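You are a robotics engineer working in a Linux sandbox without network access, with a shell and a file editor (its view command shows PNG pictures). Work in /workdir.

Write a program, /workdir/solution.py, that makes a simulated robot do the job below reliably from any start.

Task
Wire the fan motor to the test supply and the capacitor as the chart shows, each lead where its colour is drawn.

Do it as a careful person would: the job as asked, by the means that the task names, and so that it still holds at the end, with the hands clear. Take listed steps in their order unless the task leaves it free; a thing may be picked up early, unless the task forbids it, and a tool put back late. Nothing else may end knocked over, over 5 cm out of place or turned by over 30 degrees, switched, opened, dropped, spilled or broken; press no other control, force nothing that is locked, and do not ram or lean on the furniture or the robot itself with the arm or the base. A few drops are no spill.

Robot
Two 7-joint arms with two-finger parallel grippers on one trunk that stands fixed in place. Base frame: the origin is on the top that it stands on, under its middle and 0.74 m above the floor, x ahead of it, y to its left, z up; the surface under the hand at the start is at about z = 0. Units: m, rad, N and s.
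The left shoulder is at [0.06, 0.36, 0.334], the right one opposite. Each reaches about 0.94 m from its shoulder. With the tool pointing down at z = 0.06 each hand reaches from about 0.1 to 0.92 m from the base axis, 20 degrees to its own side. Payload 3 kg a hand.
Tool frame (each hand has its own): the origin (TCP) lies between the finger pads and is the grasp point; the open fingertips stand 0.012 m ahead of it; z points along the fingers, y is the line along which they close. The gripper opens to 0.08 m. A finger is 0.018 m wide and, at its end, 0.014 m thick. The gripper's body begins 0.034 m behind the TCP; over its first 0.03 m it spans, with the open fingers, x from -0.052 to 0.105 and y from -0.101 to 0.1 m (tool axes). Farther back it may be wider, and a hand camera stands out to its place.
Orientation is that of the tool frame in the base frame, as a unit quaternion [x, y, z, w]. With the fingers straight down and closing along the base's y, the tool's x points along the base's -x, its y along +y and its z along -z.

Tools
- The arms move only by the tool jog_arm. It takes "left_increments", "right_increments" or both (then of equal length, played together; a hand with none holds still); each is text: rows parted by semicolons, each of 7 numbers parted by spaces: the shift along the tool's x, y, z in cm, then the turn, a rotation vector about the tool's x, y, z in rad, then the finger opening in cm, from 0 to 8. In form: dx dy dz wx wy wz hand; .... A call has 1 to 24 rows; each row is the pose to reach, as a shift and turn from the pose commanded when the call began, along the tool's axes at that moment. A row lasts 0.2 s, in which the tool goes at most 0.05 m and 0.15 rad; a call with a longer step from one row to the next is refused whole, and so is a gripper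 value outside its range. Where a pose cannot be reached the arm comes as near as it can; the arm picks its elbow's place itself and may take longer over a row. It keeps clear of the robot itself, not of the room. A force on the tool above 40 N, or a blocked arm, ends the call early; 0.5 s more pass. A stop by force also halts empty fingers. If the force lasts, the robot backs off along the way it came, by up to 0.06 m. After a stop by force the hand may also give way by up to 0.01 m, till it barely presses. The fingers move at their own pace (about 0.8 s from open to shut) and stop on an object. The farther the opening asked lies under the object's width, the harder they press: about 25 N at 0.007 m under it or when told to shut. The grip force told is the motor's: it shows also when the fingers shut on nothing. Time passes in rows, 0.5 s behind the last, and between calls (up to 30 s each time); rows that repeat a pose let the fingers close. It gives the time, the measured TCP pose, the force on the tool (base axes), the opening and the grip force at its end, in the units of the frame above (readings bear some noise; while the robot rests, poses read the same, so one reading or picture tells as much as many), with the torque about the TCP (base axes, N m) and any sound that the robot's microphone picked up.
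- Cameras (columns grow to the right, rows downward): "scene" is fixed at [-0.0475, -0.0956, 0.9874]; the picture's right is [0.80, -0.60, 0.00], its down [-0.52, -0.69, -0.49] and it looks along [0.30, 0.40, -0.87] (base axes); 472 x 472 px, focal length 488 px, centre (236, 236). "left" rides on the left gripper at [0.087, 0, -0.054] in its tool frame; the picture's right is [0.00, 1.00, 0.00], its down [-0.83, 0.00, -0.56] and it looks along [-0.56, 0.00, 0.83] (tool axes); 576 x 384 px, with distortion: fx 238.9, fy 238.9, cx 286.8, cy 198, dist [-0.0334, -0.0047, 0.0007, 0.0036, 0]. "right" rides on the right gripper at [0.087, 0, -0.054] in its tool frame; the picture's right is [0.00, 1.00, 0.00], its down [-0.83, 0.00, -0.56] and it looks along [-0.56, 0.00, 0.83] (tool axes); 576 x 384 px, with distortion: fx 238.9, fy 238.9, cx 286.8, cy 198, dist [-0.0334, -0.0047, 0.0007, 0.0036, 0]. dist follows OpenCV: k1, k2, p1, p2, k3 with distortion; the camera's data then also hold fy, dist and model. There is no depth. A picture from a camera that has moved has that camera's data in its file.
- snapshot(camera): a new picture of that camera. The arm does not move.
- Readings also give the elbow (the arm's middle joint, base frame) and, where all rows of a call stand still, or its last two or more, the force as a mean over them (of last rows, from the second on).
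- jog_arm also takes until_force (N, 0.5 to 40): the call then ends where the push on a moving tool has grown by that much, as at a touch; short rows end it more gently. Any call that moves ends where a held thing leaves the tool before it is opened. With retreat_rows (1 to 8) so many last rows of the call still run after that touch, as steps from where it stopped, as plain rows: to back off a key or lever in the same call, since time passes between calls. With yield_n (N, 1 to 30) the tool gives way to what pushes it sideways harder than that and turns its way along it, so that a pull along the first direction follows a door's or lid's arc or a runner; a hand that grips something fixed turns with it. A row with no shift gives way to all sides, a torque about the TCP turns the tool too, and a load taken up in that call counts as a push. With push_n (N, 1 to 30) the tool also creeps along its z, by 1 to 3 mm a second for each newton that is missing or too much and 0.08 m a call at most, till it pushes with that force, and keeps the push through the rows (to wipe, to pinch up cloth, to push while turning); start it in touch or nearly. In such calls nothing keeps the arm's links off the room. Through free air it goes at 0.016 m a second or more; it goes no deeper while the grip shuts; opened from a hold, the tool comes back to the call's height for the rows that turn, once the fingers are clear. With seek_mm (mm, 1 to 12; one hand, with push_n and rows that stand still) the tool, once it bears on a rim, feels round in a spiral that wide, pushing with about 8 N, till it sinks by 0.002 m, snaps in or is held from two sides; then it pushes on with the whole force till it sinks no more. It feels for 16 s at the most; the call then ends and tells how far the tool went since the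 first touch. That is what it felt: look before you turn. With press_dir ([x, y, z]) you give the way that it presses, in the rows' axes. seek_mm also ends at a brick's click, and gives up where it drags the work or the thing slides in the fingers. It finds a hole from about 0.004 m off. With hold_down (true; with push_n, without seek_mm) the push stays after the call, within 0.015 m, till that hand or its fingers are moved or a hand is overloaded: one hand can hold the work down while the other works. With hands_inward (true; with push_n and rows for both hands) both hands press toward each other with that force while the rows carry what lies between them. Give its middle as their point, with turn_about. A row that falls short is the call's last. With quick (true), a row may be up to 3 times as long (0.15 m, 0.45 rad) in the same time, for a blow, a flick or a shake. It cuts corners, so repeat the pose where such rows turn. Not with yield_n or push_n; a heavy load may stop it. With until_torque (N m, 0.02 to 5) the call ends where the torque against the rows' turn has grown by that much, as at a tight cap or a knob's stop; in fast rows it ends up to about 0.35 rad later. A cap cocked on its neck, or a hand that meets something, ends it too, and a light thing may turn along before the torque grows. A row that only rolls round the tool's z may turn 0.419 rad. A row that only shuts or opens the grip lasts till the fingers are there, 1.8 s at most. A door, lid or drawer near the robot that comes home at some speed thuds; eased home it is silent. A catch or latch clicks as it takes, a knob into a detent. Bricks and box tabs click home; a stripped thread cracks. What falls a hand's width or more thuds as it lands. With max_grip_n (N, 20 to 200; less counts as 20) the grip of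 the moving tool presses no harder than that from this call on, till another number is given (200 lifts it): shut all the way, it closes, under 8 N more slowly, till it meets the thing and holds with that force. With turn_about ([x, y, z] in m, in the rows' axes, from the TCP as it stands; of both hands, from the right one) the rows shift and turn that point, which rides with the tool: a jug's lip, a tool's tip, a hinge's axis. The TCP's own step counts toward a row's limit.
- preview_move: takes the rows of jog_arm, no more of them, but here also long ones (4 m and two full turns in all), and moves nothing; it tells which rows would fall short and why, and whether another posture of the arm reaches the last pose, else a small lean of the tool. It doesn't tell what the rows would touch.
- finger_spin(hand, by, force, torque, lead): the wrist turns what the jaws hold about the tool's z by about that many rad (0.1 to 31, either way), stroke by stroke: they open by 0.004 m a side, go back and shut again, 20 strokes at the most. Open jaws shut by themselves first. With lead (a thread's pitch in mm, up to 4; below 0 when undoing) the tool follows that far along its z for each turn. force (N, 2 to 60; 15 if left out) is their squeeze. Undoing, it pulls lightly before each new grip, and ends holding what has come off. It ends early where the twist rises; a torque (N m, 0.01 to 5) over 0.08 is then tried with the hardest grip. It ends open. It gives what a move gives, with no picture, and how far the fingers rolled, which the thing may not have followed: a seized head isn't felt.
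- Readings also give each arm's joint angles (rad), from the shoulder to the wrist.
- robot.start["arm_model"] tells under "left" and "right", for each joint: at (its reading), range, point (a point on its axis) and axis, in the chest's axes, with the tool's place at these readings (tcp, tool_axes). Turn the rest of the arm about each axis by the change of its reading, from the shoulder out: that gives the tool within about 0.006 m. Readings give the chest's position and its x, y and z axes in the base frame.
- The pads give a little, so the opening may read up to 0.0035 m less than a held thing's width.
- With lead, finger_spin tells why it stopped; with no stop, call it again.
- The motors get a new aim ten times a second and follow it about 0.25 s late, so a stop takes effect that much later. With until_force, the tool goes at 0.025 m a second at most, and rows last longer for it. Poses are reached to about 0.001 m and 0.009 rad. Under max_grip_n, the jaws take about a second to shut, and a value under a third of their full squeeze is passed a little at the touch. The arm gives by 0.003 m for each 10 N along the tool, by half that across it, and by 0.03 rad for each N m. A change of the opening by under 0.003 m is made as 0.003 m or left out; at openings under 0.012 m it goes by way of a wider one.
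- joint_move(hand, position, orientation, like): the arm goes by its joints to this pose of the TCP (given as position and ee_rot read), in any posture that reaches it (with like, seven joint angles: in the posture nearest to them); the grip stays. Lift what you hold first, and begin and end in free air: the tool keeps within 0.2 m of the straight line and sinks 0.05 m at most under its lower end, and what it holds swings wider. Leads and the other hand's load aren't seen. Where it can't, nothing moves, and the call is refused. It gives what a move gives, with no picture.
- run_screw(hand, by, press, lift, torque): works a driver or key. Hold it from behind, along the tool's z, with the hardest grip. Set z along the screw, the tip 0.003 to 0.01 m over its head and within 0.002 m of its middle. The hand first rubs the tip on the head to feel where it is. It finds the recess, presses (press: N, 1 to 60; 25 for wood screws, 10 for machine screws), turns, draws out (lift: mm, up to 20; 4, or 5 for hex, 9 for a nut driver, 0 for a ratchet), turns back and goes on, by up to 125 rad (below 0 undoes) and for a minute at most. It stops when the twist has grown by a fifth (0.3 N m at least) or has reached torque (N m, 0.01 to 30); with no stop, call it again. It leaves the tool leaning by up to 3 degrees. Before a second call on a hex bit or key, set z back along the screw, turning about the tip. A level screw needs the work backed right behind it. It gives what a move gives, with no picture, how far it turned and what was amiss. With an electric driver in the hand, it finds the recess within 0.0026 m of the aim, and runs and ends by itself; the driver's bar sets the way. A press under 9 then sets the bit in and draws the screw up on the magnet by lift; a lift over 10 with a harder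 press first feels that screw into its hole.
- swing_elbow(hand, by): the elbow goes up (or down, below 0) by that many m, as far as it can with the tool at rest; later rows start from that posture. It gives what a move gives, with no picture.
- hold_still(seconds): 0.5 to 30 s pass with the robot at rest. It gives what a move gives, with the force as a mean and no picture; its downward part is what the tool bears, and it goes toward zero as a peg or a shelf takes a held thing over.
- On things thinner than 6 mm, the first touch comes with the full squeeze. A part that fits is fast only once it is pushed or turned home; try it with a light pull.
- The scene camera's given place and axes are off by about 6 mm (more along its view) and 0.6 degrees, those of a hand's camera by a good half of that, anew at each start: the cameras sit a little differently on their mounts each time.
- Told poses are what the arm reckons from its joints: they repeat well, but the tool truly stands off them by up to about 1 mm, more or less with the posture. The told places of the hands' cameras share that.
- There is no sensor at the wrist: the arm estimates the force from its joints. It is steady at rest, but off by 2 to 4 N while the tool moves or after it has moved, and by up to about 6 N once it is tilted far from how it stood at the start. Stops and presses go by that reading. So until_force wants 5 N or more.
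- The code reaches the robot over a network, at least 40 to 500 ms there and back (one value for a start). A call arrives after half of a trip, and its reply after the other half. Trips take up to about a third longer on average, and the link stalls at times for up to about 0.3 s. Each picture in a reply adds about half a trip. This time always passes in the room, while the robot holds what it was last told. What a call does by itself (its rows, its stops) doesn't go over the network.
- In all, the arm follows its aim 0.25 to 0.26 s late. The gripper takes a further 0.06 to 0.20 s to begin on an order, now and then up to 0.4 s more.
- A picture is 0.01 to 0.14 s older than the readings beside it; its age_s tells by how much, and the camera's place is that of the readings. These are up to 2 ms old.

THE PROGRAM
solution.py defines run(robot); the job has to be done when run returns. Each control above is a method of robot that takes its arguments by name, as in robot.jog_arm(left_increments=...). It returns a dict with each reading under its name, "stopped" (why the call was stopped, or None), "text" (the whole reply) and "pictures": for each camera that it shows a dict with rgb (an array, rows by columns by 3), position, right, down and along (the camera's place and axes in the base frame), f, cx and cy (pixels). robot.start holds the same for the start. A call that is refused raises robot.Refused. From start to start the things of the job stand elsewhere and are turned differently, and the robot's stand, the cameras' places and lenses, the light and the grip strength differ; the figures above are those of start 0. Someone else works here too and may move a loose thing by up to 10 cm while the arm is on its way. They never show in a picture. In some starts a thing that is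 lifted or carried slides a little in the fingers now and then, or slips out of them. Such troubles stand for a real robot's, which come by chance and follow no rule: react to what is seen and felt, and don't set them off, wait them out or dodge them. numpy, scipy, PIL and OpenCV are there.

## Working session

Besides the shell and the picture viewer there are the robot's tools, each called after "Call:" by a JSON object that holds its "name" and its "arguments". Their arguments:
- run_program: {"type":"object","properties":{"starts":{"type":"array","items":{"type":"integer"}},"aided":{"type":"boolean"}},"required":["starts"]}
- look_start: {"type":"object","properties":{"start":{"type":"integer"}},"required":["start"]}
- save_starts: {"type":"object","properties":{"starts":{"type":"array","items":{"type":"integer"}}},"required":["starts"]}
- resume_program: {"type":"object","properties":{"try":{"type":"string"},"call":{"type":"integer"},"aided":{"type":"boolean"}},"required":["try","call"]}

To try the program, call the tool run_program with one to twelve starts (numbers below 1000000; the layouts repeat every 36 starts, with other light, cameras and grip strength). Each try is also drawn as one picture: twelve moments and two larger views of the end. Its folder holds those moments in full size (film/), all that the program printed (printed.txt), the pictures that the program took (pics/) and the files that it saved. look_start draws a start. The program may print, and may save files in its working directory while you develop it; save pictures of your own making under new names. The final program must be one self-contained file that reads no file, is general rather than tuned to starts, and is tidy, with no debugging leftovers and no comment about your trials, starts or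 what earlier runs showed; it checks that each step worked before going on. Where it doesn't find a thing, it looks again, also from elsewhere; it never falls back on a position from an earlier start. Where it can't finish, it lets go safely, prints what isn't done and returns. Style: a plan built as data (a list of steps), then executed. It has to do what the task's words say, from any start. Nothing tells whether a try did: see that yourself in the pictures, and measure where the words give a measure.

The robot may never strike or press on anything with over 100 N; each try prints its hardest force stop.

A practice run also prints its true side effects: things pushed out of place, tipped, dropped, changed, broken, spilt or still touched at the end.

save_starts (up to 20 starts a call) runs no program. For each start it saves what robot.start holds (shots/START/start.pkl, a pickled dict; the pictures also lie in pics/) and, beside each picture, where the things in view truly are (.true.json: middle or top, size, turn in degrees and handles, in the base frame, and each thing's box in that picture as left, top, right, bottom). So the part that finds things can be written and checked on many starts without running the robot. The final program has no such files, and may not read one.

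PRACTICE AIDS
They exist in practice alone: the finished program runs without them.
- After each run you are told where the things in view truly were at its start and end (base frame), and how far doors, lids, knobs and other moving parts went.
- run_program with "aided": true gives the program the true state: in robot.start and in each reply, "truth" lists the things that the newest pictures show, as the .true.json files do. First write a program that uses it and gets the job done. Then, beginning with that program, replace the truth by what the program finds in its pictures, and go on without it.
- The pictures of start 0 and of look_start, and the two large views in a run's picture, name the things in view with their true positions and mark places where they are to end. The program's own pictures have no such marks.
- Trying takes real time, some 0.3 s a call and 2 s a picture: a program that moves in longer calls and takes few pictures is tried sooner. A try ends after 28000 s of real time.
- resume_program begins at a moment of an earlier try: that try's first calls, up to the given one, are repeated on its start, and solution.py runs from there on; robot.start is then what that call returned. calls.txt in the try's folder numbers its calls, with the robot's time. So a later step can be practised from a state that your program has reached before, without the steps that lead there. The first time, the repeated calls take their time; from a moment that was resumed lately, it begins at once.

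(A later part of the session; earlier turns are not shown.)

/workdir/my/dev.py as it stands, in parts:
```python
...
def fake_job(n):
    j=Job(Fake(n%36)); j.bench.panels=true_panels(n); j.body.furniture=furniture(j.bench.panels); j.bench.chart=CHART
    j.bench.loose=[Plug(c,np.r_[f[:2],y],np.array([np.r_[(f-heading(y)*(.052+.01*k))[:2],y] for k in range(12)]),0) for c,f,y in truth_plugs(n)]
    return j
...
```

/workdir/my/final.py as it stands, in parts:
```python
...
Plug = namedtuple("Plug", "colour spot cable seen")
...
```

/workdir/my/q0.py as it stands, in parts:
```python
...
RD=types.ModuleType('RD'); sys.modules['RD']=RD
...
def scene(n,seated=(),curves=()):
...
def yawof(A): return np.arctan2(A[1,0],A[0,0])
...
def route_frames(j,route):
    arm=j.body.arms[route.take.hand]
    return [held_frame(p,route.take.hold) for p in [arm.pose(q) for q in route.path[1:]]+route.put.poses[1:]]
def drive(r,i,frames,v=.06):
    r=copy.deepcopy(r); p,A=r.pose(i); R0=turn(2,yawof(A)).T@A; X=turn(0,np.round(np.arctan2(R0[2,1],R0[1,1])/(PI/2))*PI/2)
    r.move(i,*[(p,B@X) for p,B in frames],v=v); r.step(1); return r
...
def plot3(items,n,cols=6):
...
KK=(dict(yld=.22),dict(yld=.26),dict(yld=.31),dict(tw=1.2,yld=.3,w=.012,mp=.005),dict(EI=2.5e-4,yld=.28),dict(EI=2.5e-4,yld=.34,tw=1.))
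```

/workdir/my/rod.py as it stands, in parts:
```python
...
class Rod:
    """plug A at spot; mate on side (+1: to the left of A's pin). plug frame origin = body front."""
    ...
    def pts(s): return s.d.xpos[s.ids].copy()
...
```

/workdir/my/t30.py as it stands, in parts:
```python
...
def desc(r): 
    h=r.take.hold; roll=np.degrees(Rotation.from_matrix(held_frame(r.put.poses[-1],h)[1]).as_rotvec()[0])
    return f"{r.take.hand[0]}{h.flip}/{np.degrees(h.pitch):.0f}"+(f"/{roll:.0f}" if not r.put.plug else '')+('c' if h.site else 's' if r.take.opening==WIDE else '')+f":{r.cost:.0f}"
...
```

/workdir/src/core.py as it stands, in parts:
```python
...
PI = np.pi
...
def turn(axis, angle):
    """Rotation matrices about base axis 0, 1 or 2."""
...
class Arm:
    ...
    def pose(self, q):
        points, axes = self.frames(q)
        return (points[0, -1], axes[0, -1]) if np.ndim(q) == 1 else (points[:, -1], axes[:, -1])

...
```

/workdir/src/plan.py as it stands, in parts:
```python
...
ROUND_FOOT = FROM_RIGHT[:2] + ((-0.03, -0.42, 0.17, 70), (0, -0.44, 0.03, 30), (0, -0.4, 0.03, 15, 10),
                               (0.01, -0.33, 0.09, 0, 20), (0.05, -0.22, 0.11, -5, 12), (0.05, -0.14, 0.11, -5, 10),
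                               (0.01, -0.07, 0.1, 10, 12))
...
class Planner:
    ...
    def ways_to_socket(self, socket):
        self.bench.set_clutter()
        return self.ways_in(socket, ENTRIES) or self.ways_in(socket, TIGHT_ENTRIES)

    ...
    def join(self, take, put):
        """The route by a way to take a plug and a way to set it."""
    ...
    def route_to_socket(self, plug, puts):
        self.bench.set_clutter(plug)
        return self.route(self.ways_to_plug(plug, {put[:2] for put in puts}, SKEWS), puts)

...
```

```bash
cd /workdir && cat my/q1.py my/q2.py my/q3.py my/q5.py; cat my/rod.py | head -120; cat my/t85.py my/t82.py my/t84.py
```

```text
exec(open('/workdir/my/q0.py').read())
def one(a):
    n,kk=a; pan=true_panels(n); r=RD.Rod((.3,.08,1.5),1,extra=scene(n),**dict(K,**kk)); p,A=r.pose(0)
    mid='-4,-35,19/75 -2.5,-27,10/15 -2.5,-19,8/0' if n==0 else '-4,-35,21/75 -2,-27,16/15 -1,-19,15/0 -2,-9,13/0,0,-10'
    r=drive(r,0,[(p+.04*EZ,A)]+F(f'-4.5,-52,43/90 -4.5,-45,33/90 {mid} -2.9,-2,7.5/0,0,-15 -2.9,-2,4.2/0,0,-15 0,-2,4.2/0,0,-15',pan[1]),.05); p,A=r.pose(1)
    out=f'{n} {kk} mate {p[:2].round(3)} {np.degrees(yawof(A)):.0f} mid {r.pts().mean(0).round(3)} foot {foot(r):.0f}'
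    if n==0:
        r2=drive(r,1,[(p+.025*EZ,turn(2,yawof(A)))]+F('-12,-5.5,3.5/260 -9,0,6/270 -5,3,7/315,0,10 -2.9,2,7/0,0,20 -2.9,2,4.2/0,0,20 0,2,4.2/0,0,20',pan[2])); Q=r2.pts(); out+=f' | mid {Q.mean(0).round(3)} loop {Q[10:,0].min():.3f}'
    return out,r
if __name__=='__main__':
    with Pool(2) as p: out=p.map(one,[(n,kk) for n in (0,27) for kk in KK])
    for o,_ in out: P(o)
    pickle.dump([r for _,r in out[len(KK):]],open('/workdir/my/q1.pkl','wb'))
exec(open('/workdir/my/q0.py').read())
R0=pickle.load(open('/workdir/my/q1.pkl','rb')); pan=true_panels(27); j=fake_job(27); j.bench.loose=[]; j.bench.set_clutter()
END='-2.1,2,7/360,5,46 -2.1,2,4.4/360,5,46 0,2,4.2/360,0,46'
def clear(fr,hold):
    ps=[grasp(between(a,b,s),hold) for a,b in zip(fr,fr[1:]) for s in np.linspace(0,1,6)]
    own,room=j.body.tool_clearance(ps,.013); return ' '.join('%.0f/%.0f'%(a*1e3,b*1e3) for a,b in zip(own.reshape(-1,6).min(1),room.reshape(-1,6).min(1)))
def one(a):
    v,r=a; p,A=r.pose(1); r2=drive(r,1,[(p+.025*EZ,turn(2,yawof(A)))]+F(v+' '+END,pan[2])); return foot(r2),r2.pts()
if __name__=='__main__':
    V=sys.argv[1:]; items=[]
    with Pool(2) as p:
        for i,v in enumerate(V):
            out=p.map(one,[(v,r) for r in R0]); P(i,v,'|',clear(F(v+' '+END,pan[2])[:-2],Hold(1,np.radians(11),.012,.004)),'|',*['%.0f'%o[0] for o in out])
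            items+=[(f'{i} {o[0]:.0f}',[o[1],r.pts()]) for o,r in zip(out,R0)]
    plot3(items,27)
exec(open('/workdir/my/q2.py').read().split("if __name__=='__main__':\n    V=")[0])
def blue(a):
    mid,v,i=a; Y=one(('-6,-7,6/315',R0[i]))[1]
    r=RD.Rod((.3,.08,1.5),1,extra=scene(27,(.245,.47),[Y]),**dict(K,**KK[i])); p,A=r.pose(0)
    r=drive(r,0,[(p+.04*EZ,A)]+F(f'-4.5,-52,43/90 -4.5,-45,33/90 {mid} -2.2,-6,7.5/0,0,-20 -2.2,-6,4.2/0,0,-20 0,-6,4.2/0,0,-20',pan[1]),.05); p,A=r.pose(1)
    r2=drive(r,1,[(p+.025*EZ,turn(2,yawof(A)))]+F(v+' -2.5,-2,7/360,0,40 -2.5,-2,4.2/360,0,40 0,-2,4.2/360,0,40',pan[2]))
    return foot(r2),r2.pts(),r.pts(),Y,(*(p[:2]*100).round().astype(int).tolist(),round(np.degrees(yawof(A))))
if __name__=='__main__':
    items=[]
    with Pool(2) as p:
        for k,a in enumerate(sys.argv[1:]):
            mid,v=a.split('|'); out=p.map(blue,[(mid,v,i) for i in range(6)]); P(k,a,'|',*['%.0f'%o[0] for o in out],[o[4] for o in out])
            items+=[(f'{k} {o[0]:.0f}',o[1:4]) for o in out]
    plot3(items,27)
exec(open('/workdir/my/q4.py').read().split("def one(a)")[0])
j=fake_job(27); b=j.bench; b.loose=[]; b.set_clutter(); body=j.body; P(body.arms['left'].range.T)
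for h in sys.argv[1].split(','):
    hand={'l':'left','r':'right'}[h[0]]; f,pitch,back=map(float,h[1:].split('/')); hold=Hold(int(f),np.radians(pitch),back/1e3,.004); P(h)
    for w in sys.argv[2].split():
        pose=grasp(F(w,b.panels[1])[0],hold)
        with body.alone(hand):
            q=body.arms[hand].postures(*pose,64); c=body.strain(hand,q) if len(q) else []
        ch=[]
        for i in np.argsort(c):
            if c[i]<100 and all(norm(q[i]-q[k])>1.6 for k in ch): ch.append(i)
        P(' ',w,len(q),' '.join('['+' '.join('%.1f'%x for x in q[i])+']%.0f'%c[i] for i in ch[:5]))
# my own offline model of one lead (not used by the solution)
import mujoco, numpy as np
from scipy.spatial.transform import Rotation as R
def rest(N,L):
    D=(L-.1075)/2
    a=np.linspace(0,1,50); leg=np.c_[-D*a,-.008*(3*a*a-2*a**3)]; t=np.linspace(0,np.pi,50)
    P=np.vstack([leg,np.c_[-D-.034*np.sin(t),.026-.034*np.cos(t)],(leg*[1,-1]+[0,.052])[::-1]])
    s=np.r_[0,np.cumsum(np.linalg.norm(np.diff(P,axis=0),axis=1))]; u=np.linspace(0,s[-1],N+1)
    return np.c_[np.interp(u,s,P[:,0]),np.interp(u,s,P[:,1])]
class Rod:
    """plug A at spot; mate on side (+1: to the left of A's pin). plug frame origin = body front."""
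    def __init__(s,spot,side,L=.34,EI=1.5e-4,tw=2.,N=16,w=.022,mp=.008,yld=9.,off=(0,0),extra='',end=1,fl=0,hand='<geom type="capsule" size=".008" fromto="0 0 0 0 0 .06"/>'):
        P=rest(N,L)*[1,side]; d=np.diff(P,axis=0); l=np.linalg.norm(d,axis=1); ang=np.unwrap(np.arctan2(d[:,1],d[:,0])); s.N=N; s.yld=yld; k=EI/l.mean()
        plug=f'<geom type="box" size=".014 .0065 .0065" pos="-.014 0 0" mass="{mp}"/><geom type="capsule" size=".002" fromto="0 0 0 .016 0 0" mass=".001"/><geom type="capsule" size=".003" fromto="-.028 0 0 -.036 0 0" mass=".0002"/>'
        def J(f=1): return ''.join(f'<joint axis="{a}" frictionloss="{fl*k}" stiffness="{kk*f}" damping="{kk*.05}" armature="2e-6"/>' for a,kk in(('0 0 1',k),('0 1 0',k),('1 0 0',k*tw)))
        x='';prev=0;pos=-.041
        for i in range(N):
            x+=f'<body name="c{i}" pos="{pos} 0 0" euler="0 0 {ang[i]-prev}">{J(end if i==0 else 1)}<geom type="capsule" size=".002" fromto="0 0 0 {l[i]} 0 0" mass="{w*l[i]}"/>'; prev=ang[i]; pos=l[i]
        x+=f'<body name="B" pos="{pos} 0 0" euler="0 0 {-prev}">{J(end)}<body name="B2" pos=".041 0 0">{plug}</body></body>'+'</body>'*N
        ox,oy=off
        box=lambda x0,x1,y0,y1,h:f'<geom type="box" pos="{(x0+x1)/2+ox} {(y0+y1)/2+oy} {h/2}" size="{(x1-x0)/2} {(y1-y0)/2} {h/2}" contype="2" conaffinity="0"/>'
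        xml=f'''<mujoco><compiler angle="radian"/><option timestep=".002" integrator="implicitfast"/><default><geom friction=".6" conaffinity="1" solref=".005 1"/></default><worldbody>
<geom type="plane" size="2 2 1"/><geom type="cylinder" size=".1 .1" pos=".06 .36 .1"/>{extra}
<body name="mA" mocap="true"/><body name="mB" mocap="true"/><body name="mF" mocap="true" pos="1 1 1">{hand}</body>
<body name="A" pos="{spot[0]} {spot[1]} .0066" euler="0 0 {spot[2]}"><freejoint/>{plug}{x}</body></worldbody>
<equality><weld body1="mA" body2="A" relpose="0 0 0 1 0 0 0" active="false" solref=".006 1"/><weld body1="mB" body2="B2" relpose="0 0 0 1 0 0 0" active="false" solref=".006 1"/></equality></mujoco>'''
        s.m=mujoco.MjModel.from_xml_string(xml); s.d=mujoco.MjData(s.m); mujoco.mj_forward(s.m,s.d); s.ids=[s.m.body(f'c{i}').id for i in range(N)]+[s.m.body('B').id]
        s.body=[s.m.body('A').id,s.m.body('B2').id]; s.step(.3)
    def step(s,t):
        for _ in range(int(t/.02)):
            mujoco.mj_step(s.m,s.d,10)
            if s.yld<9:
                e=(s.d.qpos[7:]-s.m.qpos_spring[7:]).reshape(-1,3); n=np.linalg.norm(e[:,:2],axis=1,keepdims=True)+1e-9
                s.m.qpos_spring[7:]+=(np.c_[e[:,:2]*np.maximum(n-s.yld,0)/n,0*n]).ravel()
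    def pose(s,i): return s.d.xpos[s.body[i]].copy(),s.d.xmat[s.body[i]].reshape(3,3).copy()
    def put(s,i,p,a): s.d.mocap_pos[i]=p; s.d.mocap_quat[i]=R.from_matrix(a).as_quat()[[3,0,1,2]]
    def move(s,i,*poses,v=.12):
        cur=s.pose(i); s.put(i,*cur); s.d.eq_active[i]=1
        for p,a in poses:
            p=np.array(p,float); a=a if np.ndim(a)==2 else R.from_euler('ZYX',a,degrees=True).as_matrix()
            rv=R.from_matrix(cur[1].T@a).as_rotvec(); n=int(max(np.linalg.norm(p-cur[0])/v,np.linalg.norm(rv)/1.2)/.02)+1
            for t in np.arange(1,n+1)/n: s.put(i,cur[0]+(p-cur[0])*t,cur[1]@R.from_rotvec(rv*t).as_matrix()); s.step(.02)
            cur=(p,a)
    def pts(s): return s.d.xpos[s.ids].copy()
    def minr(s):
        P=s.pts(); P=np.vstack([P,(P[1:]+P[:-1])/2]); return np.hypot(P[:,0]-.06,P[:,1]-.36).min()
def plot(curves,f='/workdir/my/z.png',cols=4,y0=.1,y1=.55):
    import cv2; ims=[]; k=700
    for name,Ps in curves:
        W=int((y1-y0)*k); im=np.full((310,W,3),255,np.uint8)
        T=lambda P:np.c_[(y1-P[:,1])*k,(.33-P[:,0])*k]; S=lambda P:np.c_[(y1-P[:,1])*k,305-P[:,2]*k]
        cv2.circle(im,(int((y1-.36)*k),int(.27*k)),int(.1*k),(200,200,200),1); im[205:]=245
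        for j,P in enumerate(Ps):
            for F in (T,S): cv2.polylines(im,[F(np.array(P)).astype(np.int32)],False,[(0,0,0),(0,0,255),(255,0,0),(0,160,0)][j%4],1,cv2.LINE_AA)
        cv2.putText(im,name,(3,12),0,.4,(0,0,0),1); im[:,-1]=im[-1]=0; ims.append(im)
    while len(ims)%cols: ims.append(ims[0]*0+255)
    cv2.imwrite(f,np.vstack([np.hstack(ims[i:i+cols]) for i in range(0,len(ims),cols)]))
exec(open('/workdir/my/t30.py').read().split("def one")[0]); P=builtins.print
R0=ROUND_FOOT
def one(v):
    global ROUND_FOOT
    ROUND_FOOT=R0[:6]+tuple(tuple(np.array(w.split(','),float)*[.01,.01,.01,1,1]) for w in v.split()); o=[]
    for s,seated,spot in(('LINK',[],(.425,.165,85)),('START',['LINK','FEED'],(.3,.137,85))):
        j=fake_job(27); b=j.bench; pl=j.planner; b.seated=set(seated); H=Plug(CHART[s],np.array(spot)*[1,1,PI/180],np.zeros((0,3)),0); b.loose=[H]; seen=set()
        for put in sorted(pl.ways_to_socket(s),key=lambda w:w.costs.min()):
            if put.hold.flip and put.hold.pitch not in seen and len(seen)<3 and put.hold.pitch<.5:
                seen.add(put.hold.pitch); b.set_clutter(H); r=pl.join(pl.ways_to_plug(H,[put[:2]])[0],put); sd=np.abs(np.diff(r.path,axis=0)).max(1); o.append(desc(r)+'(%.2f@%d)'%(sd.max(),sd.argmax()-len(sd)))
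    return v+': '+' '.join(o)
if __name__=='__main__':
    for n in(0,4,27):
        body=fake_job(n).body; q=PARKED['left']; P(n,body.arms['left'].pose(q)[0].round(2),np.min(body.clearance('left',q,.08),2).ravel().round(3),end=' | ')
    with Pool(2) as p:
        for o in p.imap(one,sys.argv[1:]): P(o)
exec(open('/workdir/my/t30.py').read().split("def one")[0]); P=builtins.print
def one(a):
    s,seated,spot=a
    j=fake_job(27); b=j.bench; pl=j.planner; b.seated=set(seated); H=Plug(CHART[s],np.array(spot)*[1,1,PI/180],np.zeros((0,3)),0); b.loose=[H]; t=time.time()
    puts=pl.ways_to_socket(s); b.set_clutter(H); T=pl.ways_to_plug(H,{p[:2] for p in puts},SKEWS); r=pl.route(T,puts,3)
    o=f'{s} {spot} takes {len(T)} '+(desc(r) if r else 'none')
    if not r and os.environ.get('S'):
        M=pl.ways_to_move(H); r=pl.route_to_stage(H,puts); o+=f' moves {len(M)} '+(desc(r)+str((r.put.plug.spot*[1,1,180/PI]).round(3)) if r else 'NONE '+str([(x.spot*[100,100,180/PI]).round().astype(int).tolist() for x in islice(pl.stages(H,puts),6)]))
    return o+f' {time.time()-t:.0f}s'
if __name__=='__main__':
    with Pool(2) as p:
        for o in p.imap(one,[(sys.argv[1],sys.argv[2].split(','),[float(x) for x in a.split(',')]) for a in sys.argv[3:]]): P(o)
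exec(open('/workdir/my/t30.py').read().split("def one")[0]); P=builtins.print
# all direct joins for a plug spot
def one(a):
    s,seated,spot=a
    j=fake_job(27); b=j.bench; pl=j.planner; body=j.body; b.seated=set(seated)-{''}; H=Plug(CHART[s],np.array(spot)*[1,1,PI/180],np.zeros((0,3)),0); b.loose=[H]; t=time.time(); o=[]; J=pl.join
    def join(take,put):
        r=J(take,put); sd=np.abs(np.diff(r.path,axis=0)).max(1); o.append(desc(r)+'(%.2f@%d)'%(sd.max(),sd.argmax()-len(sd))); return r
    pl.join=join; pl.route_to_socket(H,pl.ways_to_socket(s))
    return f'{s} {spot} '+' '.join(o)+f' {time.time()-t:.0f}s'
if __name__=='__main__':
    with Pool(2) as p:
        for o in p.imap(one,[(sys.argv[1],sys.argv[2].split(','),[float(x) for x in a.split(',')]) for a in sys.argv[3:]]): P(o)
```

```bash
cd /workdir && cat > my/q6.py <<'EOF'
# q6.py "stations" ... : whole yellow + blue lay in layout 27 with the planner's own routes
exec(open('/workdir/my/q0.py').read())
RF=ROUND_FOOT
def roll_of(A): R0=turn(2,yawof(A)).T@A; return np.degrees(np.arctan2(R0[2,1],R0[1,1]))
def one(v):
    global ROUND_FOOT
    new=tuple(tuple(np.array((w+',0').split(',')[:5],float)*[.01,.01,.01,1,1]) for w in v.split()); ROUND_FOOT=new+RF[len(new):]; o=[v]; items=[]
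    for s,seated,spot in(('LINK',[],(.33,.1,85)),('START',['LINK','FEED'],(.3,.137,85))):
        j=fake_job(27); b=j.bench; pl=j.planner; b.seated=set(seated); H=Plug(CHART[s],np.array(spot)*[1,1,PI/180],np.zeros((0,3)),0); b.loose=[H]
        route=pl.route_to_socket(H,pl.ways_to_socket(s))
        if not route: o.append(f'  {s} none'); continue
        fr=route_frames(j,route); t=f'  {s} {desc(route)} stride {np.abs(np.diff(route.path,axis=0)).max():.2f} '
        for kk in KK:
            r=RD.Rod(H.spot,1,extra=scene(27,(.245,.47) if seated else ()),**dict(K,**kk)); r=drive(r,0,fr,.04); p,A=r.pose(1)
            t+=' %.0f,%.0f/%.0f,%.0f'%(*p[:2]*100,np.degrees(yawof(A))%360,roll_of(A)); items.append((s,[r.pts()]))
        o.append(t)
    return '\n'.join(o),items
if __name__=='__main__':
    A=[]
    with Pool(2) as p:
        for o,items in p.imap(one,sys.argv[1:]): P(o,flush=True); A+=items
    plot3(A,27)
EOF
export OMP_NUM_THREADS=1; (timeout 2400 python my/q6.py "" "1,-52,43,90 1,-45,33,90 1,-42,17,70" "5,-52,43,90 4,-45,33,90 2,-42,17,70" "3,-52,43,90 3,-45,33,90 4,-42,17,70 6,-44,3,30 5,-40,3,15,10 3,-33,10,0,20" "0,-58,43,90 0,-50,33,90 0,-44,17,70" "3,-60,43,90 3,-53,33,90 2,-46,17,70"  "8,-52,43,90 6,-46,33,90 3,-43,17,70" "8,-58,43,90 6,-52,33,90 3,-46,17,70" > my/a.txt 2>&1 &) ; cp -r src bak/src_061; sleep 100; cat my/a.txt
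```

```text
(no output)
```

Call:
{"name": "run_program", "arguments": {"starts": [218,227,241,220,248,229,232,233,235,237,250,251], "aided": false}}

```text
start 218: the program ran to its end; ended at 982 s after 331 calls; force stops 0; side effects: none; picture: runs/061_start218/film.png
truly, at the start (base frame, m): black patch lead middle [0.085, 0.726, 0.003]; red patch lead middle [0.333, 0.803, 0.003]; red plug middle [0.345, 0.69, 0.007], turned -160.0 degrees; red plug middle [0.394, 0.707, 0.007], turned -160.0 degrees; yellow patch lead middle [0.115, -0.057, 0.003]; yellow plug middle [0.147, 0.053, 0.007], turned -3.0 degrees; blue patch lead middle [0.201, -0.024, 0.003]; blue plug middle [0.192, 0.09, 0.007], turned -9.0 degrees; blue plug middle [0.244, 0.082, 0.007], turned -9.0 degrees
truly, at the end (base frame, m): black patch lead middle [0.142, 0.531, 0.019]; black plug middle [0.248, 0.5, 0.042], turned -90.0 degrees; black plug middle [0.248, 0.575, 0.042], turned -90.0 degrees; red patch lead middle [0.145, 0.535, 0.023]; red plug middle [0.248, 0.46, 0.042], turned -90.0 degrees; red plug middle [0.248, 0.615, 0.042], turned -90.0 degrees; yellow patch lead middle [0.203, 0.306, 0.017]; yellow plug middle [0.248, 0.195, 0.042], turned -90.0 degrees; yellow plug middle [0.248, 0.42, 0.042], turned -90.0 degrees; blue patch lead middle [0.197, 0.269, 0.016]; blue plug middle [0.248, 0.155, 0.042], turned -90.0 degrees; blue plug middle [0.248, 0.38, 0.042], turned -90.0 degrees
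All four leads are plugged in as the chart shows.

start 227: the program ran to its end; ended at 895 s after 305 calls; force stops 0; side effects: none; picture: runs/061_start227/film.png
truly, at the start (base frame, m): black patch lead middle [0.243, 0.85, 0.003]; black plug middle [0.16, 0.771, 0.007], turned 147.0 degrees; black plug middle [0.204, 0.743, 0.007], turned 147.0 degrees; red patch lead middle [0.391, 0.786, 0.003]; red plug middle [0.392, 0.672, 0.007], turned -166.0 degrees; red plug middle [0.443, 0.684, 0.007], turned -166.0 degrees; yellow plug middle [0.053, 0.119, 0.007], turned 16.0 degrees; blue patch lead middle [0.295, -0.066, 0.003]; blue plug middle [0.292, 0.047, 0.007], turned -12.0 degrees; blue plug middle [0.343, 0.037, 0.007], turned -12.0 degrees
truly, at the end (base frame, m): black patch lead middle [0.141, 0.533, 0.019]; black plug middle [0.248, 0.5, 0.042], turned -90.0 degrees; black plug middle [0.248, 0.575, 0.042], turned -90.0 degrees; red patch lead middle [0.144, 0.536, 0.023]; red plug middle [0.248, 0.46, 0.042], turned -90.0 degrees; red plug middle [0.248, 0.615, 0.042], turned -90.0 degrees; yellow patch lead middle [0.207, 0.306, 0.016]; yellow plug middle [0.248, 0.195, 0.042], turned -90.0 degrees; yellow plug middle [0.248, 0.42, 0.042], turned -90.0 degrees; blue patch lead middle [0.204, 0.267, 0.015]; blue plug middle [0.248, 0.155, 0.042], turned -90.0 degrees; blue plug middle [0.248, 0.38, 0.042], turned -90.0 degrees
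All four leads are plugged in as the chart shows.

start 241: the program ran to its end; ended at 885 s after 313 calls; force stops 0; side effects: none; picture: runs/061_start241/film.png
truly, at the start (base frame, m): red patch lead middle [0.342, 0.816, 0.003]; red plug middle [0.309, 0.707, 0.007], turned 176.0 degrees; red plug middle [0.361, 0.704, 0.007], turned 176.0 degrees; yellow patch lead middle [0.247, -0.04, 0.003]; yellow plug middle [0.172, 0.047, 0.007], turned 27.0 degrees; yellow plug middle [0.22, 0.07, 0.007], turned 27.0 degrees; blue patch lead middle [0.338, -0.076, 0.004]; blue plug middle [0.331, 0.026, 0.007], turned -16.0 degrees; blue plug middle [0.388, 0.037, 0.007], turned -14.0 degrees
truly, at the end (base frame, m): black patch lead middle [0.142, 0.531, 0.019]; black plug middle [0.248, 0.5, 0.042], turned -90.0 degrees; black plug middle [0.248, 0.575, 0.042], turned -90.0 degrees; red patch lead middle [0.145, 0.535, 0.023]; red plug middle [0.248, 0.46, 0.042], turned -90.0 degrees; red plug middle [0.248, 0.615, 0.042], turned -90.0 degrees; yellow patch lead middle [0.213, 0.3, 0.021]; yellow plug middle [0.248, 0.195, 0.042], turned -90.0 degrees; yellow plug middle [0.248, 0.42, 0.042], turned -90.0 degrees; blue patch lead middle [0.201, 0.269, 0.02]; blue plug middle [0.248, 0.155, 0.042], turned -90.0 degrees; blue plug middle [0.247, 0.38, 0.042], turned -90.0 degrees
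All four leads are plugged in as the chart shows.

start 220: the program ran to its end; ended at 318 s after 114 calls; force stops 0; side effects: none; picture: runs/061_start220/film.png
truly, at the start (base frame, m): black patch lead middle [0.138, 0.701, 0.003]; black plug middle [0.062, 0.616, 0.007], turned 151.0 degrees; black plug middle [0.108, 0.591, 0.007], turned 151.0 degrees; red patch lead middle [0.313, 0.795, 0.003]; red plug middle [0.298, 0.682, 0.007], turned -174.0 degrees; red plug middle [0.35, 0.688, 0.007], turned -174.0 degrees; yellow patch lead middle [0.118, 0.056, 0.003]; blue patch lead middle [0.267, -0.04, 0.003]; blue plug middle [0.307, 0.066, 0.007], turned -34.0 degrees
truly, at the end (base frame, m): black patch lead middle [0.091, 0.533, 0.02]; black plug middle [0.198, 0.5, 0.042], turned -90.0 degrees; black plug middle [0.198, 0.575, 0.042], turned -90.0 degrees; red patch lead middle [0.313, 0.795, 0.003]; red plug middle [0.298, 0.682, 0.007], turned -174.0 degrees; red plug middle [0.35, 0.688, 0.007], turned -174.0 degrees; yellow patch lead middle [0.118, 0.056, 0.003]; yellow plug middle [0.158, 0.162, 0.007], turned -7.0 degrees; blue patch lead middle [0.267, -0.04, 0.003]; blue plug middle [0.35, 0.037, 0.007], turned -34.0 degrees
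no hand can get at LINK
no hand can get at START
no hand can get at MAIN
no hand can get at LINK
no hand can get at START
no hand can get at MAIN
Not wired: LIVE, MAIN, LINK, START, FEED, OUT

start 248: the program ran to its end; ended at 565 s after 193 calls; force stops 0; side effects: none; picture: runs/061_start248/film.png
truly, at the start (base frame, m): black patch lead middle [0.062, 0.835, 0.003]; black plug middle [0.054, 0.721, 0.007], turned -171.0 degrees; black plug middle [0.106, 0.73, 0.007], turned -171.0 degrees; red patch lead middle [0.275, 0.863, 0.003]; red plug middle [0.279, 0.749, 0.007], turned -164.0 degrees; red plug middle [0.329, 0.763, 0.007], turned -164.0 degrees; yellow patch lead middle [0.166, 0.117, 0.003]; yellow plug middle [0.157, 0.23, 0.007], turned 25.0 degrees; blue patch lead middle [0.178, 0.004, 0.003]; blue plug middle [0.229, 0.106, 0.007], turned -40.0 degrees; blue plug middle [0.269, 0.073, 0.007], turned -40.0 degrees
truly, at the end (base frame, m): black patch lead middle [0.091, 0.584, 0.019]; black plug middle [0.198, 0.55, 0.042], turned -90.0 degrees; black plug middle [0.198, 0.625, 0.042], turned -90.0 degrees; red patch lead middle [0.095, 0.585, 0.022]; red plug middle [0.198, 0.51, 0.042], turned -90.0 degrees; red plug middle [0.198, 0.665, 0.042], turned -90.0 degrees; yellow patch lead middle [0.166, 0.117, 0.003]; yellow plug middle [0.157, 0.23, 0.007], turned 25.0 degrees; blue patch lead middle [0.387, -0.037, 0.004]; blue plug middle [0.247, -0.019, 0.007], turned 64.0 degrees; blue plug middle [0.42, 0.106, 0.008], turned -3.0 degrees
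no hand can get at LINK
no hand can get at START
no hand can get at LINK
no hand can get at START
Not wired: LINK, START, FEED, OUT

start 229: the program ran to its end; ended at 995 s after 360 calls; force stops 0; side effects: none; picture: runs/061_start229/film.png
truly, at the start (base frame, m): red patch lead middle [0.47, 0.767, 0.003]; red plug middle [0.407, 0.673, 0.007], turned 160.0 degrees; red plug middle [0.455, 0.654, 0.007], turned 159.0 degrees; yellow patch lead middle [0.211, 0.138, 0.003]; yellow plug middle [0.128, 0.216, 0.007], turned 34.0 degrees; yellow plug middle [0.171, 0.245, 0.007], turned 34.0 degrees; blue patch lead middle [0.338, -0.029, 0.003]; blue plug middle [0.298, 0.077, 0.007], turned 8.0 degrees; blue plug middle [0.349, 0.084, 0.007], turned 8.0 degrees
truly, at the end (base frame, m): black patch lead middle [0.142, 0.583, 0.019]; black plug middle [0.248, 0.55, 0.042], turned -90.0 degrees; black plug middle [0.248, 0.625, 0.042], turned -90.0 degrees; red patch lead middle [0.145, 0.584, 0.023]; red plug middle [0.248, 0.51, 0.042], turned -90.0 degrees; red plug middle [0.248, 0.665, 0.042], turned -90.0 degrees; yellow patch lead middle [0.222, 0.358, 0.03]; yellow plug middle [0.248, 0.245, 0.042], turned -90.0 degrees; yellow plug middle [0.248, 0.47, 0.042], turned -90.0 degrees; blue patch lead middle [0.217, 0.317, 0.019]; blue plug middle [0.248, 0.205, 0.042], turned -90.0 degrees; blue plug middle [0.248, 0.43, 0.042], turned -90.0 degrees
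All four leads are plugged in as the chart shows.

start 232: the program ran to its end; ended at 1159 s after 383 calls; force stops 0; side effects: none; picture: runs/061_start232/film.png
truly, at the start (base frame, m): black patch lead middle [0.086, 0.771, 0.003]; black plug middle [0.091, 0.657, 0.007], turned -164.0 degrees; black plug middle [0.141, 0.671, 0.007], turned -164.0 degrees; red patch lead middle [0.162, 0.825, 0.003]; red plug middle [0.193, 0.715, 0.007], turned -151.0 degrees; red plug middle [0.239, 0.74, 0.007], turned -151.0 degrees; yellow patch lead middle [0.148, 0.112, 0.003]; blue patch lead middle [0.232, 0.051, 0.003]; blue plug middle [0.205, 0.162, 0.007], turned 27.0 degrees
truly, at the end (base frame, m): black patch lead middle [0.141, 0.584, 0.019]; black plug middle [0.248, 0.55, 0.042], turned -90.0 degrees; black plug middle [0.248, 0.625, 0.042], turned -90.0 degrees; red patch lead middle [0.145, 0.584, 0.022]; red plug middle [0.248, 0.51, 0.042], turned -90.0 degrees; red plug middle [0.248, 0.665, 0.042], turned -90.0 degrees; yellow patch lead middle [0.228, 0.356, 0.025]; yellow plug middle [0.248, 0.245, 0.042], turned -90.0 degrees; yellow plug middle [0.248, 0.47, 0.042], turned -90.0 degrees; blue patch lead middle [0.217, 0.316, 0.018]; blue plug middle [0.248, 0.205, 0.042], turned -90.0 degrees; blue plug middle [0.248, 0.43, 0.042], turned -90.0 degrees
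All four leads are plugged in as the chart shows.

start 233: the program ran to its end; ended at 1040 s after 349 calls; force stops 0; side effects: none; picture: runs/061_start233/film.png
truly, at the start (base frame, m): black patch lead middle [0.225, 0.859, 0.003]; red patch lead middle [0.311, 0.868, 0.003]; red plug middle [0.297, 0.755, 0.007], turned -174.0 degrees; red plug middle [0.349, 0.761, 0.007], turned -174.0 degrees; yellow patch lead middle [0.142, 0.101, 0.003]; yellow plug middle [0.06, 0.179, 0.007], turned 33.0 degrees; yellow plug middle [0.103, 0.208, 0.007], turned 33.0 degrees; blue patch lead middle [0.475, 0.048, 0.003]; blue plug middle [0.394, 0.129, 0.007], turned 32.0 degrees; blue plug middle [0.438, 0.156, 0.007], turned 32.0 degrees
truly, at the end (base frame, m): black patch lead middle [0.141, 0.584, 0.019]; black plug middle [0.248, 0.55, 0.042], turned -90.0 degrees; black plug middle [0.247, 0.625, 0.042], turned -90.0 degrees; red patch lead middle [0.145, 0.585, 0.023]; red plug middle [0.248, 0.51, 0.042], turned -90.0 degrees; red plug middle [0.248, 0.665, 0.042], turned -90.0 degrees; yellow patch lead middle [0.22, 0.358, 0.021]; yellow plug middle [0.248, 0.245, 0.042], turned -90.0 degrees; yellow plug middle [0.248, 0.47, 0.042], turned -90.0 degrees; blue patch lead middle [0.216, 0.316, 0.019]; blue plug middle [0.248, 0.205, 0.042], turned -90.0 degrees; blue plug middle [0.248, 0.43, 0.042], turned -90.0 degrees
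All four leads are plugged in as the chart shows.

start 235: the program ran to its end; ended at 965 s after 333 calls; force stops 0; side effects: none; picture: runs/061_start235/film.png
truly, at the start (base frame, m): black patch lead middle [0.201, 0.9, 0.003]; black plug middle [0.227, 0.789, 0.007], turned 180.0 degrees; red patch lead middle [0.318, 0.888, 0.003]; red plug middle [0.287, 0.778, 0.007], turned 178.0 degrees; red plug middle [0.339, 0.776, 0.007], turned 178.0 degrees; yellow patch lead middle [0.119, 0.148, 0.003]; yellow plug middle [0.202, 0.226, 0.007], turned -34.0 degrees; blue patch lead middle [0.385, -0.01, 0.003]; blue plug middle [0.366, 0.102, 0.007], turned -4.0 degrees; blue plug middle [0.418, 0.098, 0.007], turned -4.0 degrees
truly, at the end (base frame, m): black patch lead middle [0.141, 0.584, 0.019]; black plug middle [0.248, 0.55, 0.042], turned -90.0 degrees; black plug middle [0.248, 0.625, 0.042], turned -90.0 degrees; red patch lead middle [0.145, 0.585, 0.022]; red plug middle [0.248, 0.51, 0.042], turned -90.0 degrees; red plug middle [0.248, 0.665, 0.042], turned -90.0 degrees; yellow patch lead middle [0.219, 0.358, 0.026]; yellow plug middle [0.248, 0.245, 0.042], turned -90.0 degrees; yellow plug middle [0.247, 0.47, 0.042], turned -90.0 degrees; blue patch lead middle [0.216, 0.316, 0.019]; blue plug middle [0.248, 0.205, 0.042], turned -90.0 degrees; blue plug middle [0.248, 0.43, 0.042], turned -90.0 degrees
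All four leads are plugged in as the chart shows.

start 237: the program ran to its end; ended at 1165 s after 397 calls; force stops 1, the hardest at 40 N; side effects: none; picture: runs/061_start237/film.png
truly, at the start (base frame, m): black patch lead middle [0.102, 0.857, 0.003]; black plug middle [0.106, 0.743, 0.007], turned -165.0 degrees; black plug middle [0.156, 0.757, 0.007], turned -165.0 degrees; red patch lead middle [0.252, 0.852, 0.003]; red plug middle [0.218, 0.743, 0.007], turned 176.0 degrees; red plug middle [0.27, 0.739, 0.007], turned 176.0 degrees; yellow patch lead middle [0.157, 0.087, 0.003]; yellow plug middle [0.081, 0.171, 0.007], turned 29.0 degrees; yellow plug middle [0.126, 0.196, 0.007], turned 29.0 degrees; blue patch lead middle [0.387, -0.018, 0.003]; blue plug middle [0.367, 0.094, 0.007], turned -3.0 degrees; blue plug middle [0.419, 0.091, 0.007], turned -3.0 degrees
truly, at the end (base frame, m): black patch lead middle [0.142, 0.584, 0.019]; black plug middle [0.248, 0.55, 0.042], turned -90.0 degrees; black plug middle [0.248, 0.625, 0.042], turned -90.0 degrees; red patch lead middle [0.145, 0.584, 0.022]; red plug middle [0.248, 0.51, 0.042], turned -90.0 degrees; red plug middle [0.248, 0.665, 0.042], turned -90.0 degrees; yellow patch lead middle [0.221, 0.357, 0.032]; yellow plug middle [0.247, 0.245, 0.042], turned -90.0 degrees; yellow plug middle [0.248, 0.47, 0.042], turned -90.0 degrees; blue patch lead middle [0.217, 0.318, 0.02]; blue plug middle [0.248, 0.205, 0.042], turned -90.0 degrees; blue plug middle [0.248, 0.43, 0.042], turned -90.0 degrees
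All four leads are plugged in as the chart shows.

start 250: the program ran to its end; ended at 953 s after 294 calls; force stops 0; side effects: none; picture: runs/061_start250/film.png
truly, at the start (base frame, m): black patch lead middle [0.161, 0.755, 0.003]; black plug middle [0.167, 0.641, 0.007], turned -164.0 degrees; black plug middle [0.217, 0.656, 0.007], turned -164.0 degrees; red patch lead middle [0.269, 0.846, 0.003]; red plug middle [0.256, 0.733, 0.007], turned -173.0 degrees; red plug middle [0.308, 0.739, 0.007], turned -173.0 degrees; yellow patch lead middle [0.105, -0.006, 0.003]; yellow plug middle [0.145, 0.1, 0.007], turned -34.0 degrees; yellow plug middle [0.188, 0.072, 0.007], turned -34.0 degrees; blue patch lead middle [0.369, 0.015, 0.003]; blue plug middle [0.329, 0.122, 0.007], turned 7.0 degrees; blue plug middle [0.381, 0.129, 0.007], turned 7.0 degrees
truly, at the end (base frame, m): black patch lead middle [0.142, 0.584, 0.019]; black plug middle [0.248, 0.55, 0.042], turned -90.0 degrees; black plug middle [0.248, 0.625, 0.042], turned -90.0 degrees; red patch lead middle [0.145, 0.585, 0.022]; red plug middle [0.248, 0.51, 0.042], turned -90.0 degrees; red plug middle [0.248, 0.665, 0.042], turned -90.0 degrees; yellow patch lead middle [0.22, 0.357, 0.021]; yellow plug middle [0.248, 0.245, 0.042], turned -90.0 degrees; yellow plug middle [0.248, 0.47, 0.042], turned -90.0 degrees; blue patch lead middle [0.21, 0.32, 0.019]; blue plug middle [0.248, 0.205, 0.042], turned -90.0 degrees; blue plug middle [0.248, 0.43, 0.042], turned -90.0 degrees
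All four leads are plugged in as the chart shows.

start 251: the program ran to its end; ended at 990 s after 332 calls; force stops 0; side effects: none; picture: runs/061_start251/film.png
truly, at the start (base frame, m): black patch lead middle [0.194, 0.916, 0.003]; black plug middle [0.186, 0.803, 0.007], turned -171.0 degrees; black plug middle [0.237, 0.811, 0.007], turned -171.0 degrees; red patch lead middle [0.296, 0.903, 0.003]; red plug middle [0.312, 0.791, 0.007], turned -159.0 degrees; red plug middle [0.36, 0.809, 0.007], turned -159.0 degrees; yellow patch lead middle [0.201, 0.09, 0.003]; yellow plug middle [0.179, 0.202, 0.007], turned -2.0 degrees; yellow plug middle [0.231, 0.2, 0.007], turned -2.0 degrees; blue patch lead middle [0.315, -0.03, 0.003]; blue plug middle [0.276, 0.077, 0.007], turned 7.0 degrees; blue plug middle [0.328, 0.083, 0.007], turned 7.0 degrees
truly, at the end (base frame, m): black patch lead middle [0.141, 0.584, 0.019]; black plug middle [0.248, 0.55, 0.042], turned -90.0 degrees; black plug middle [0.248, 0.625, 0.042], turned -90.0 degrees; red patch lead middle [0.145, 0.585, 0.023]; red plug middle [0.248, 0.51, 0.042], turned -90.0 degrees; red plug middle [0.248, 0.665, 0.042], turned -90.0 degrees; yellow patch lead middle [0.221, 0.358, 0.025]; yellow plug middle [0.248, 0.245, 0.042], turned -90.0 degrees; yellow plug middle [0.248, 0.47, 0.042], turned -90.0 degrees; blue patch lead middle [0.209, 0.321, 0.019]; blue plug middle [0.248, 0.205, 0.042], turned -90.0 degrees; blue plug middle [0.248, 0.43, 0.042], turned -90.0 degrees
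All four leads are plugged in as the chart shows.
```

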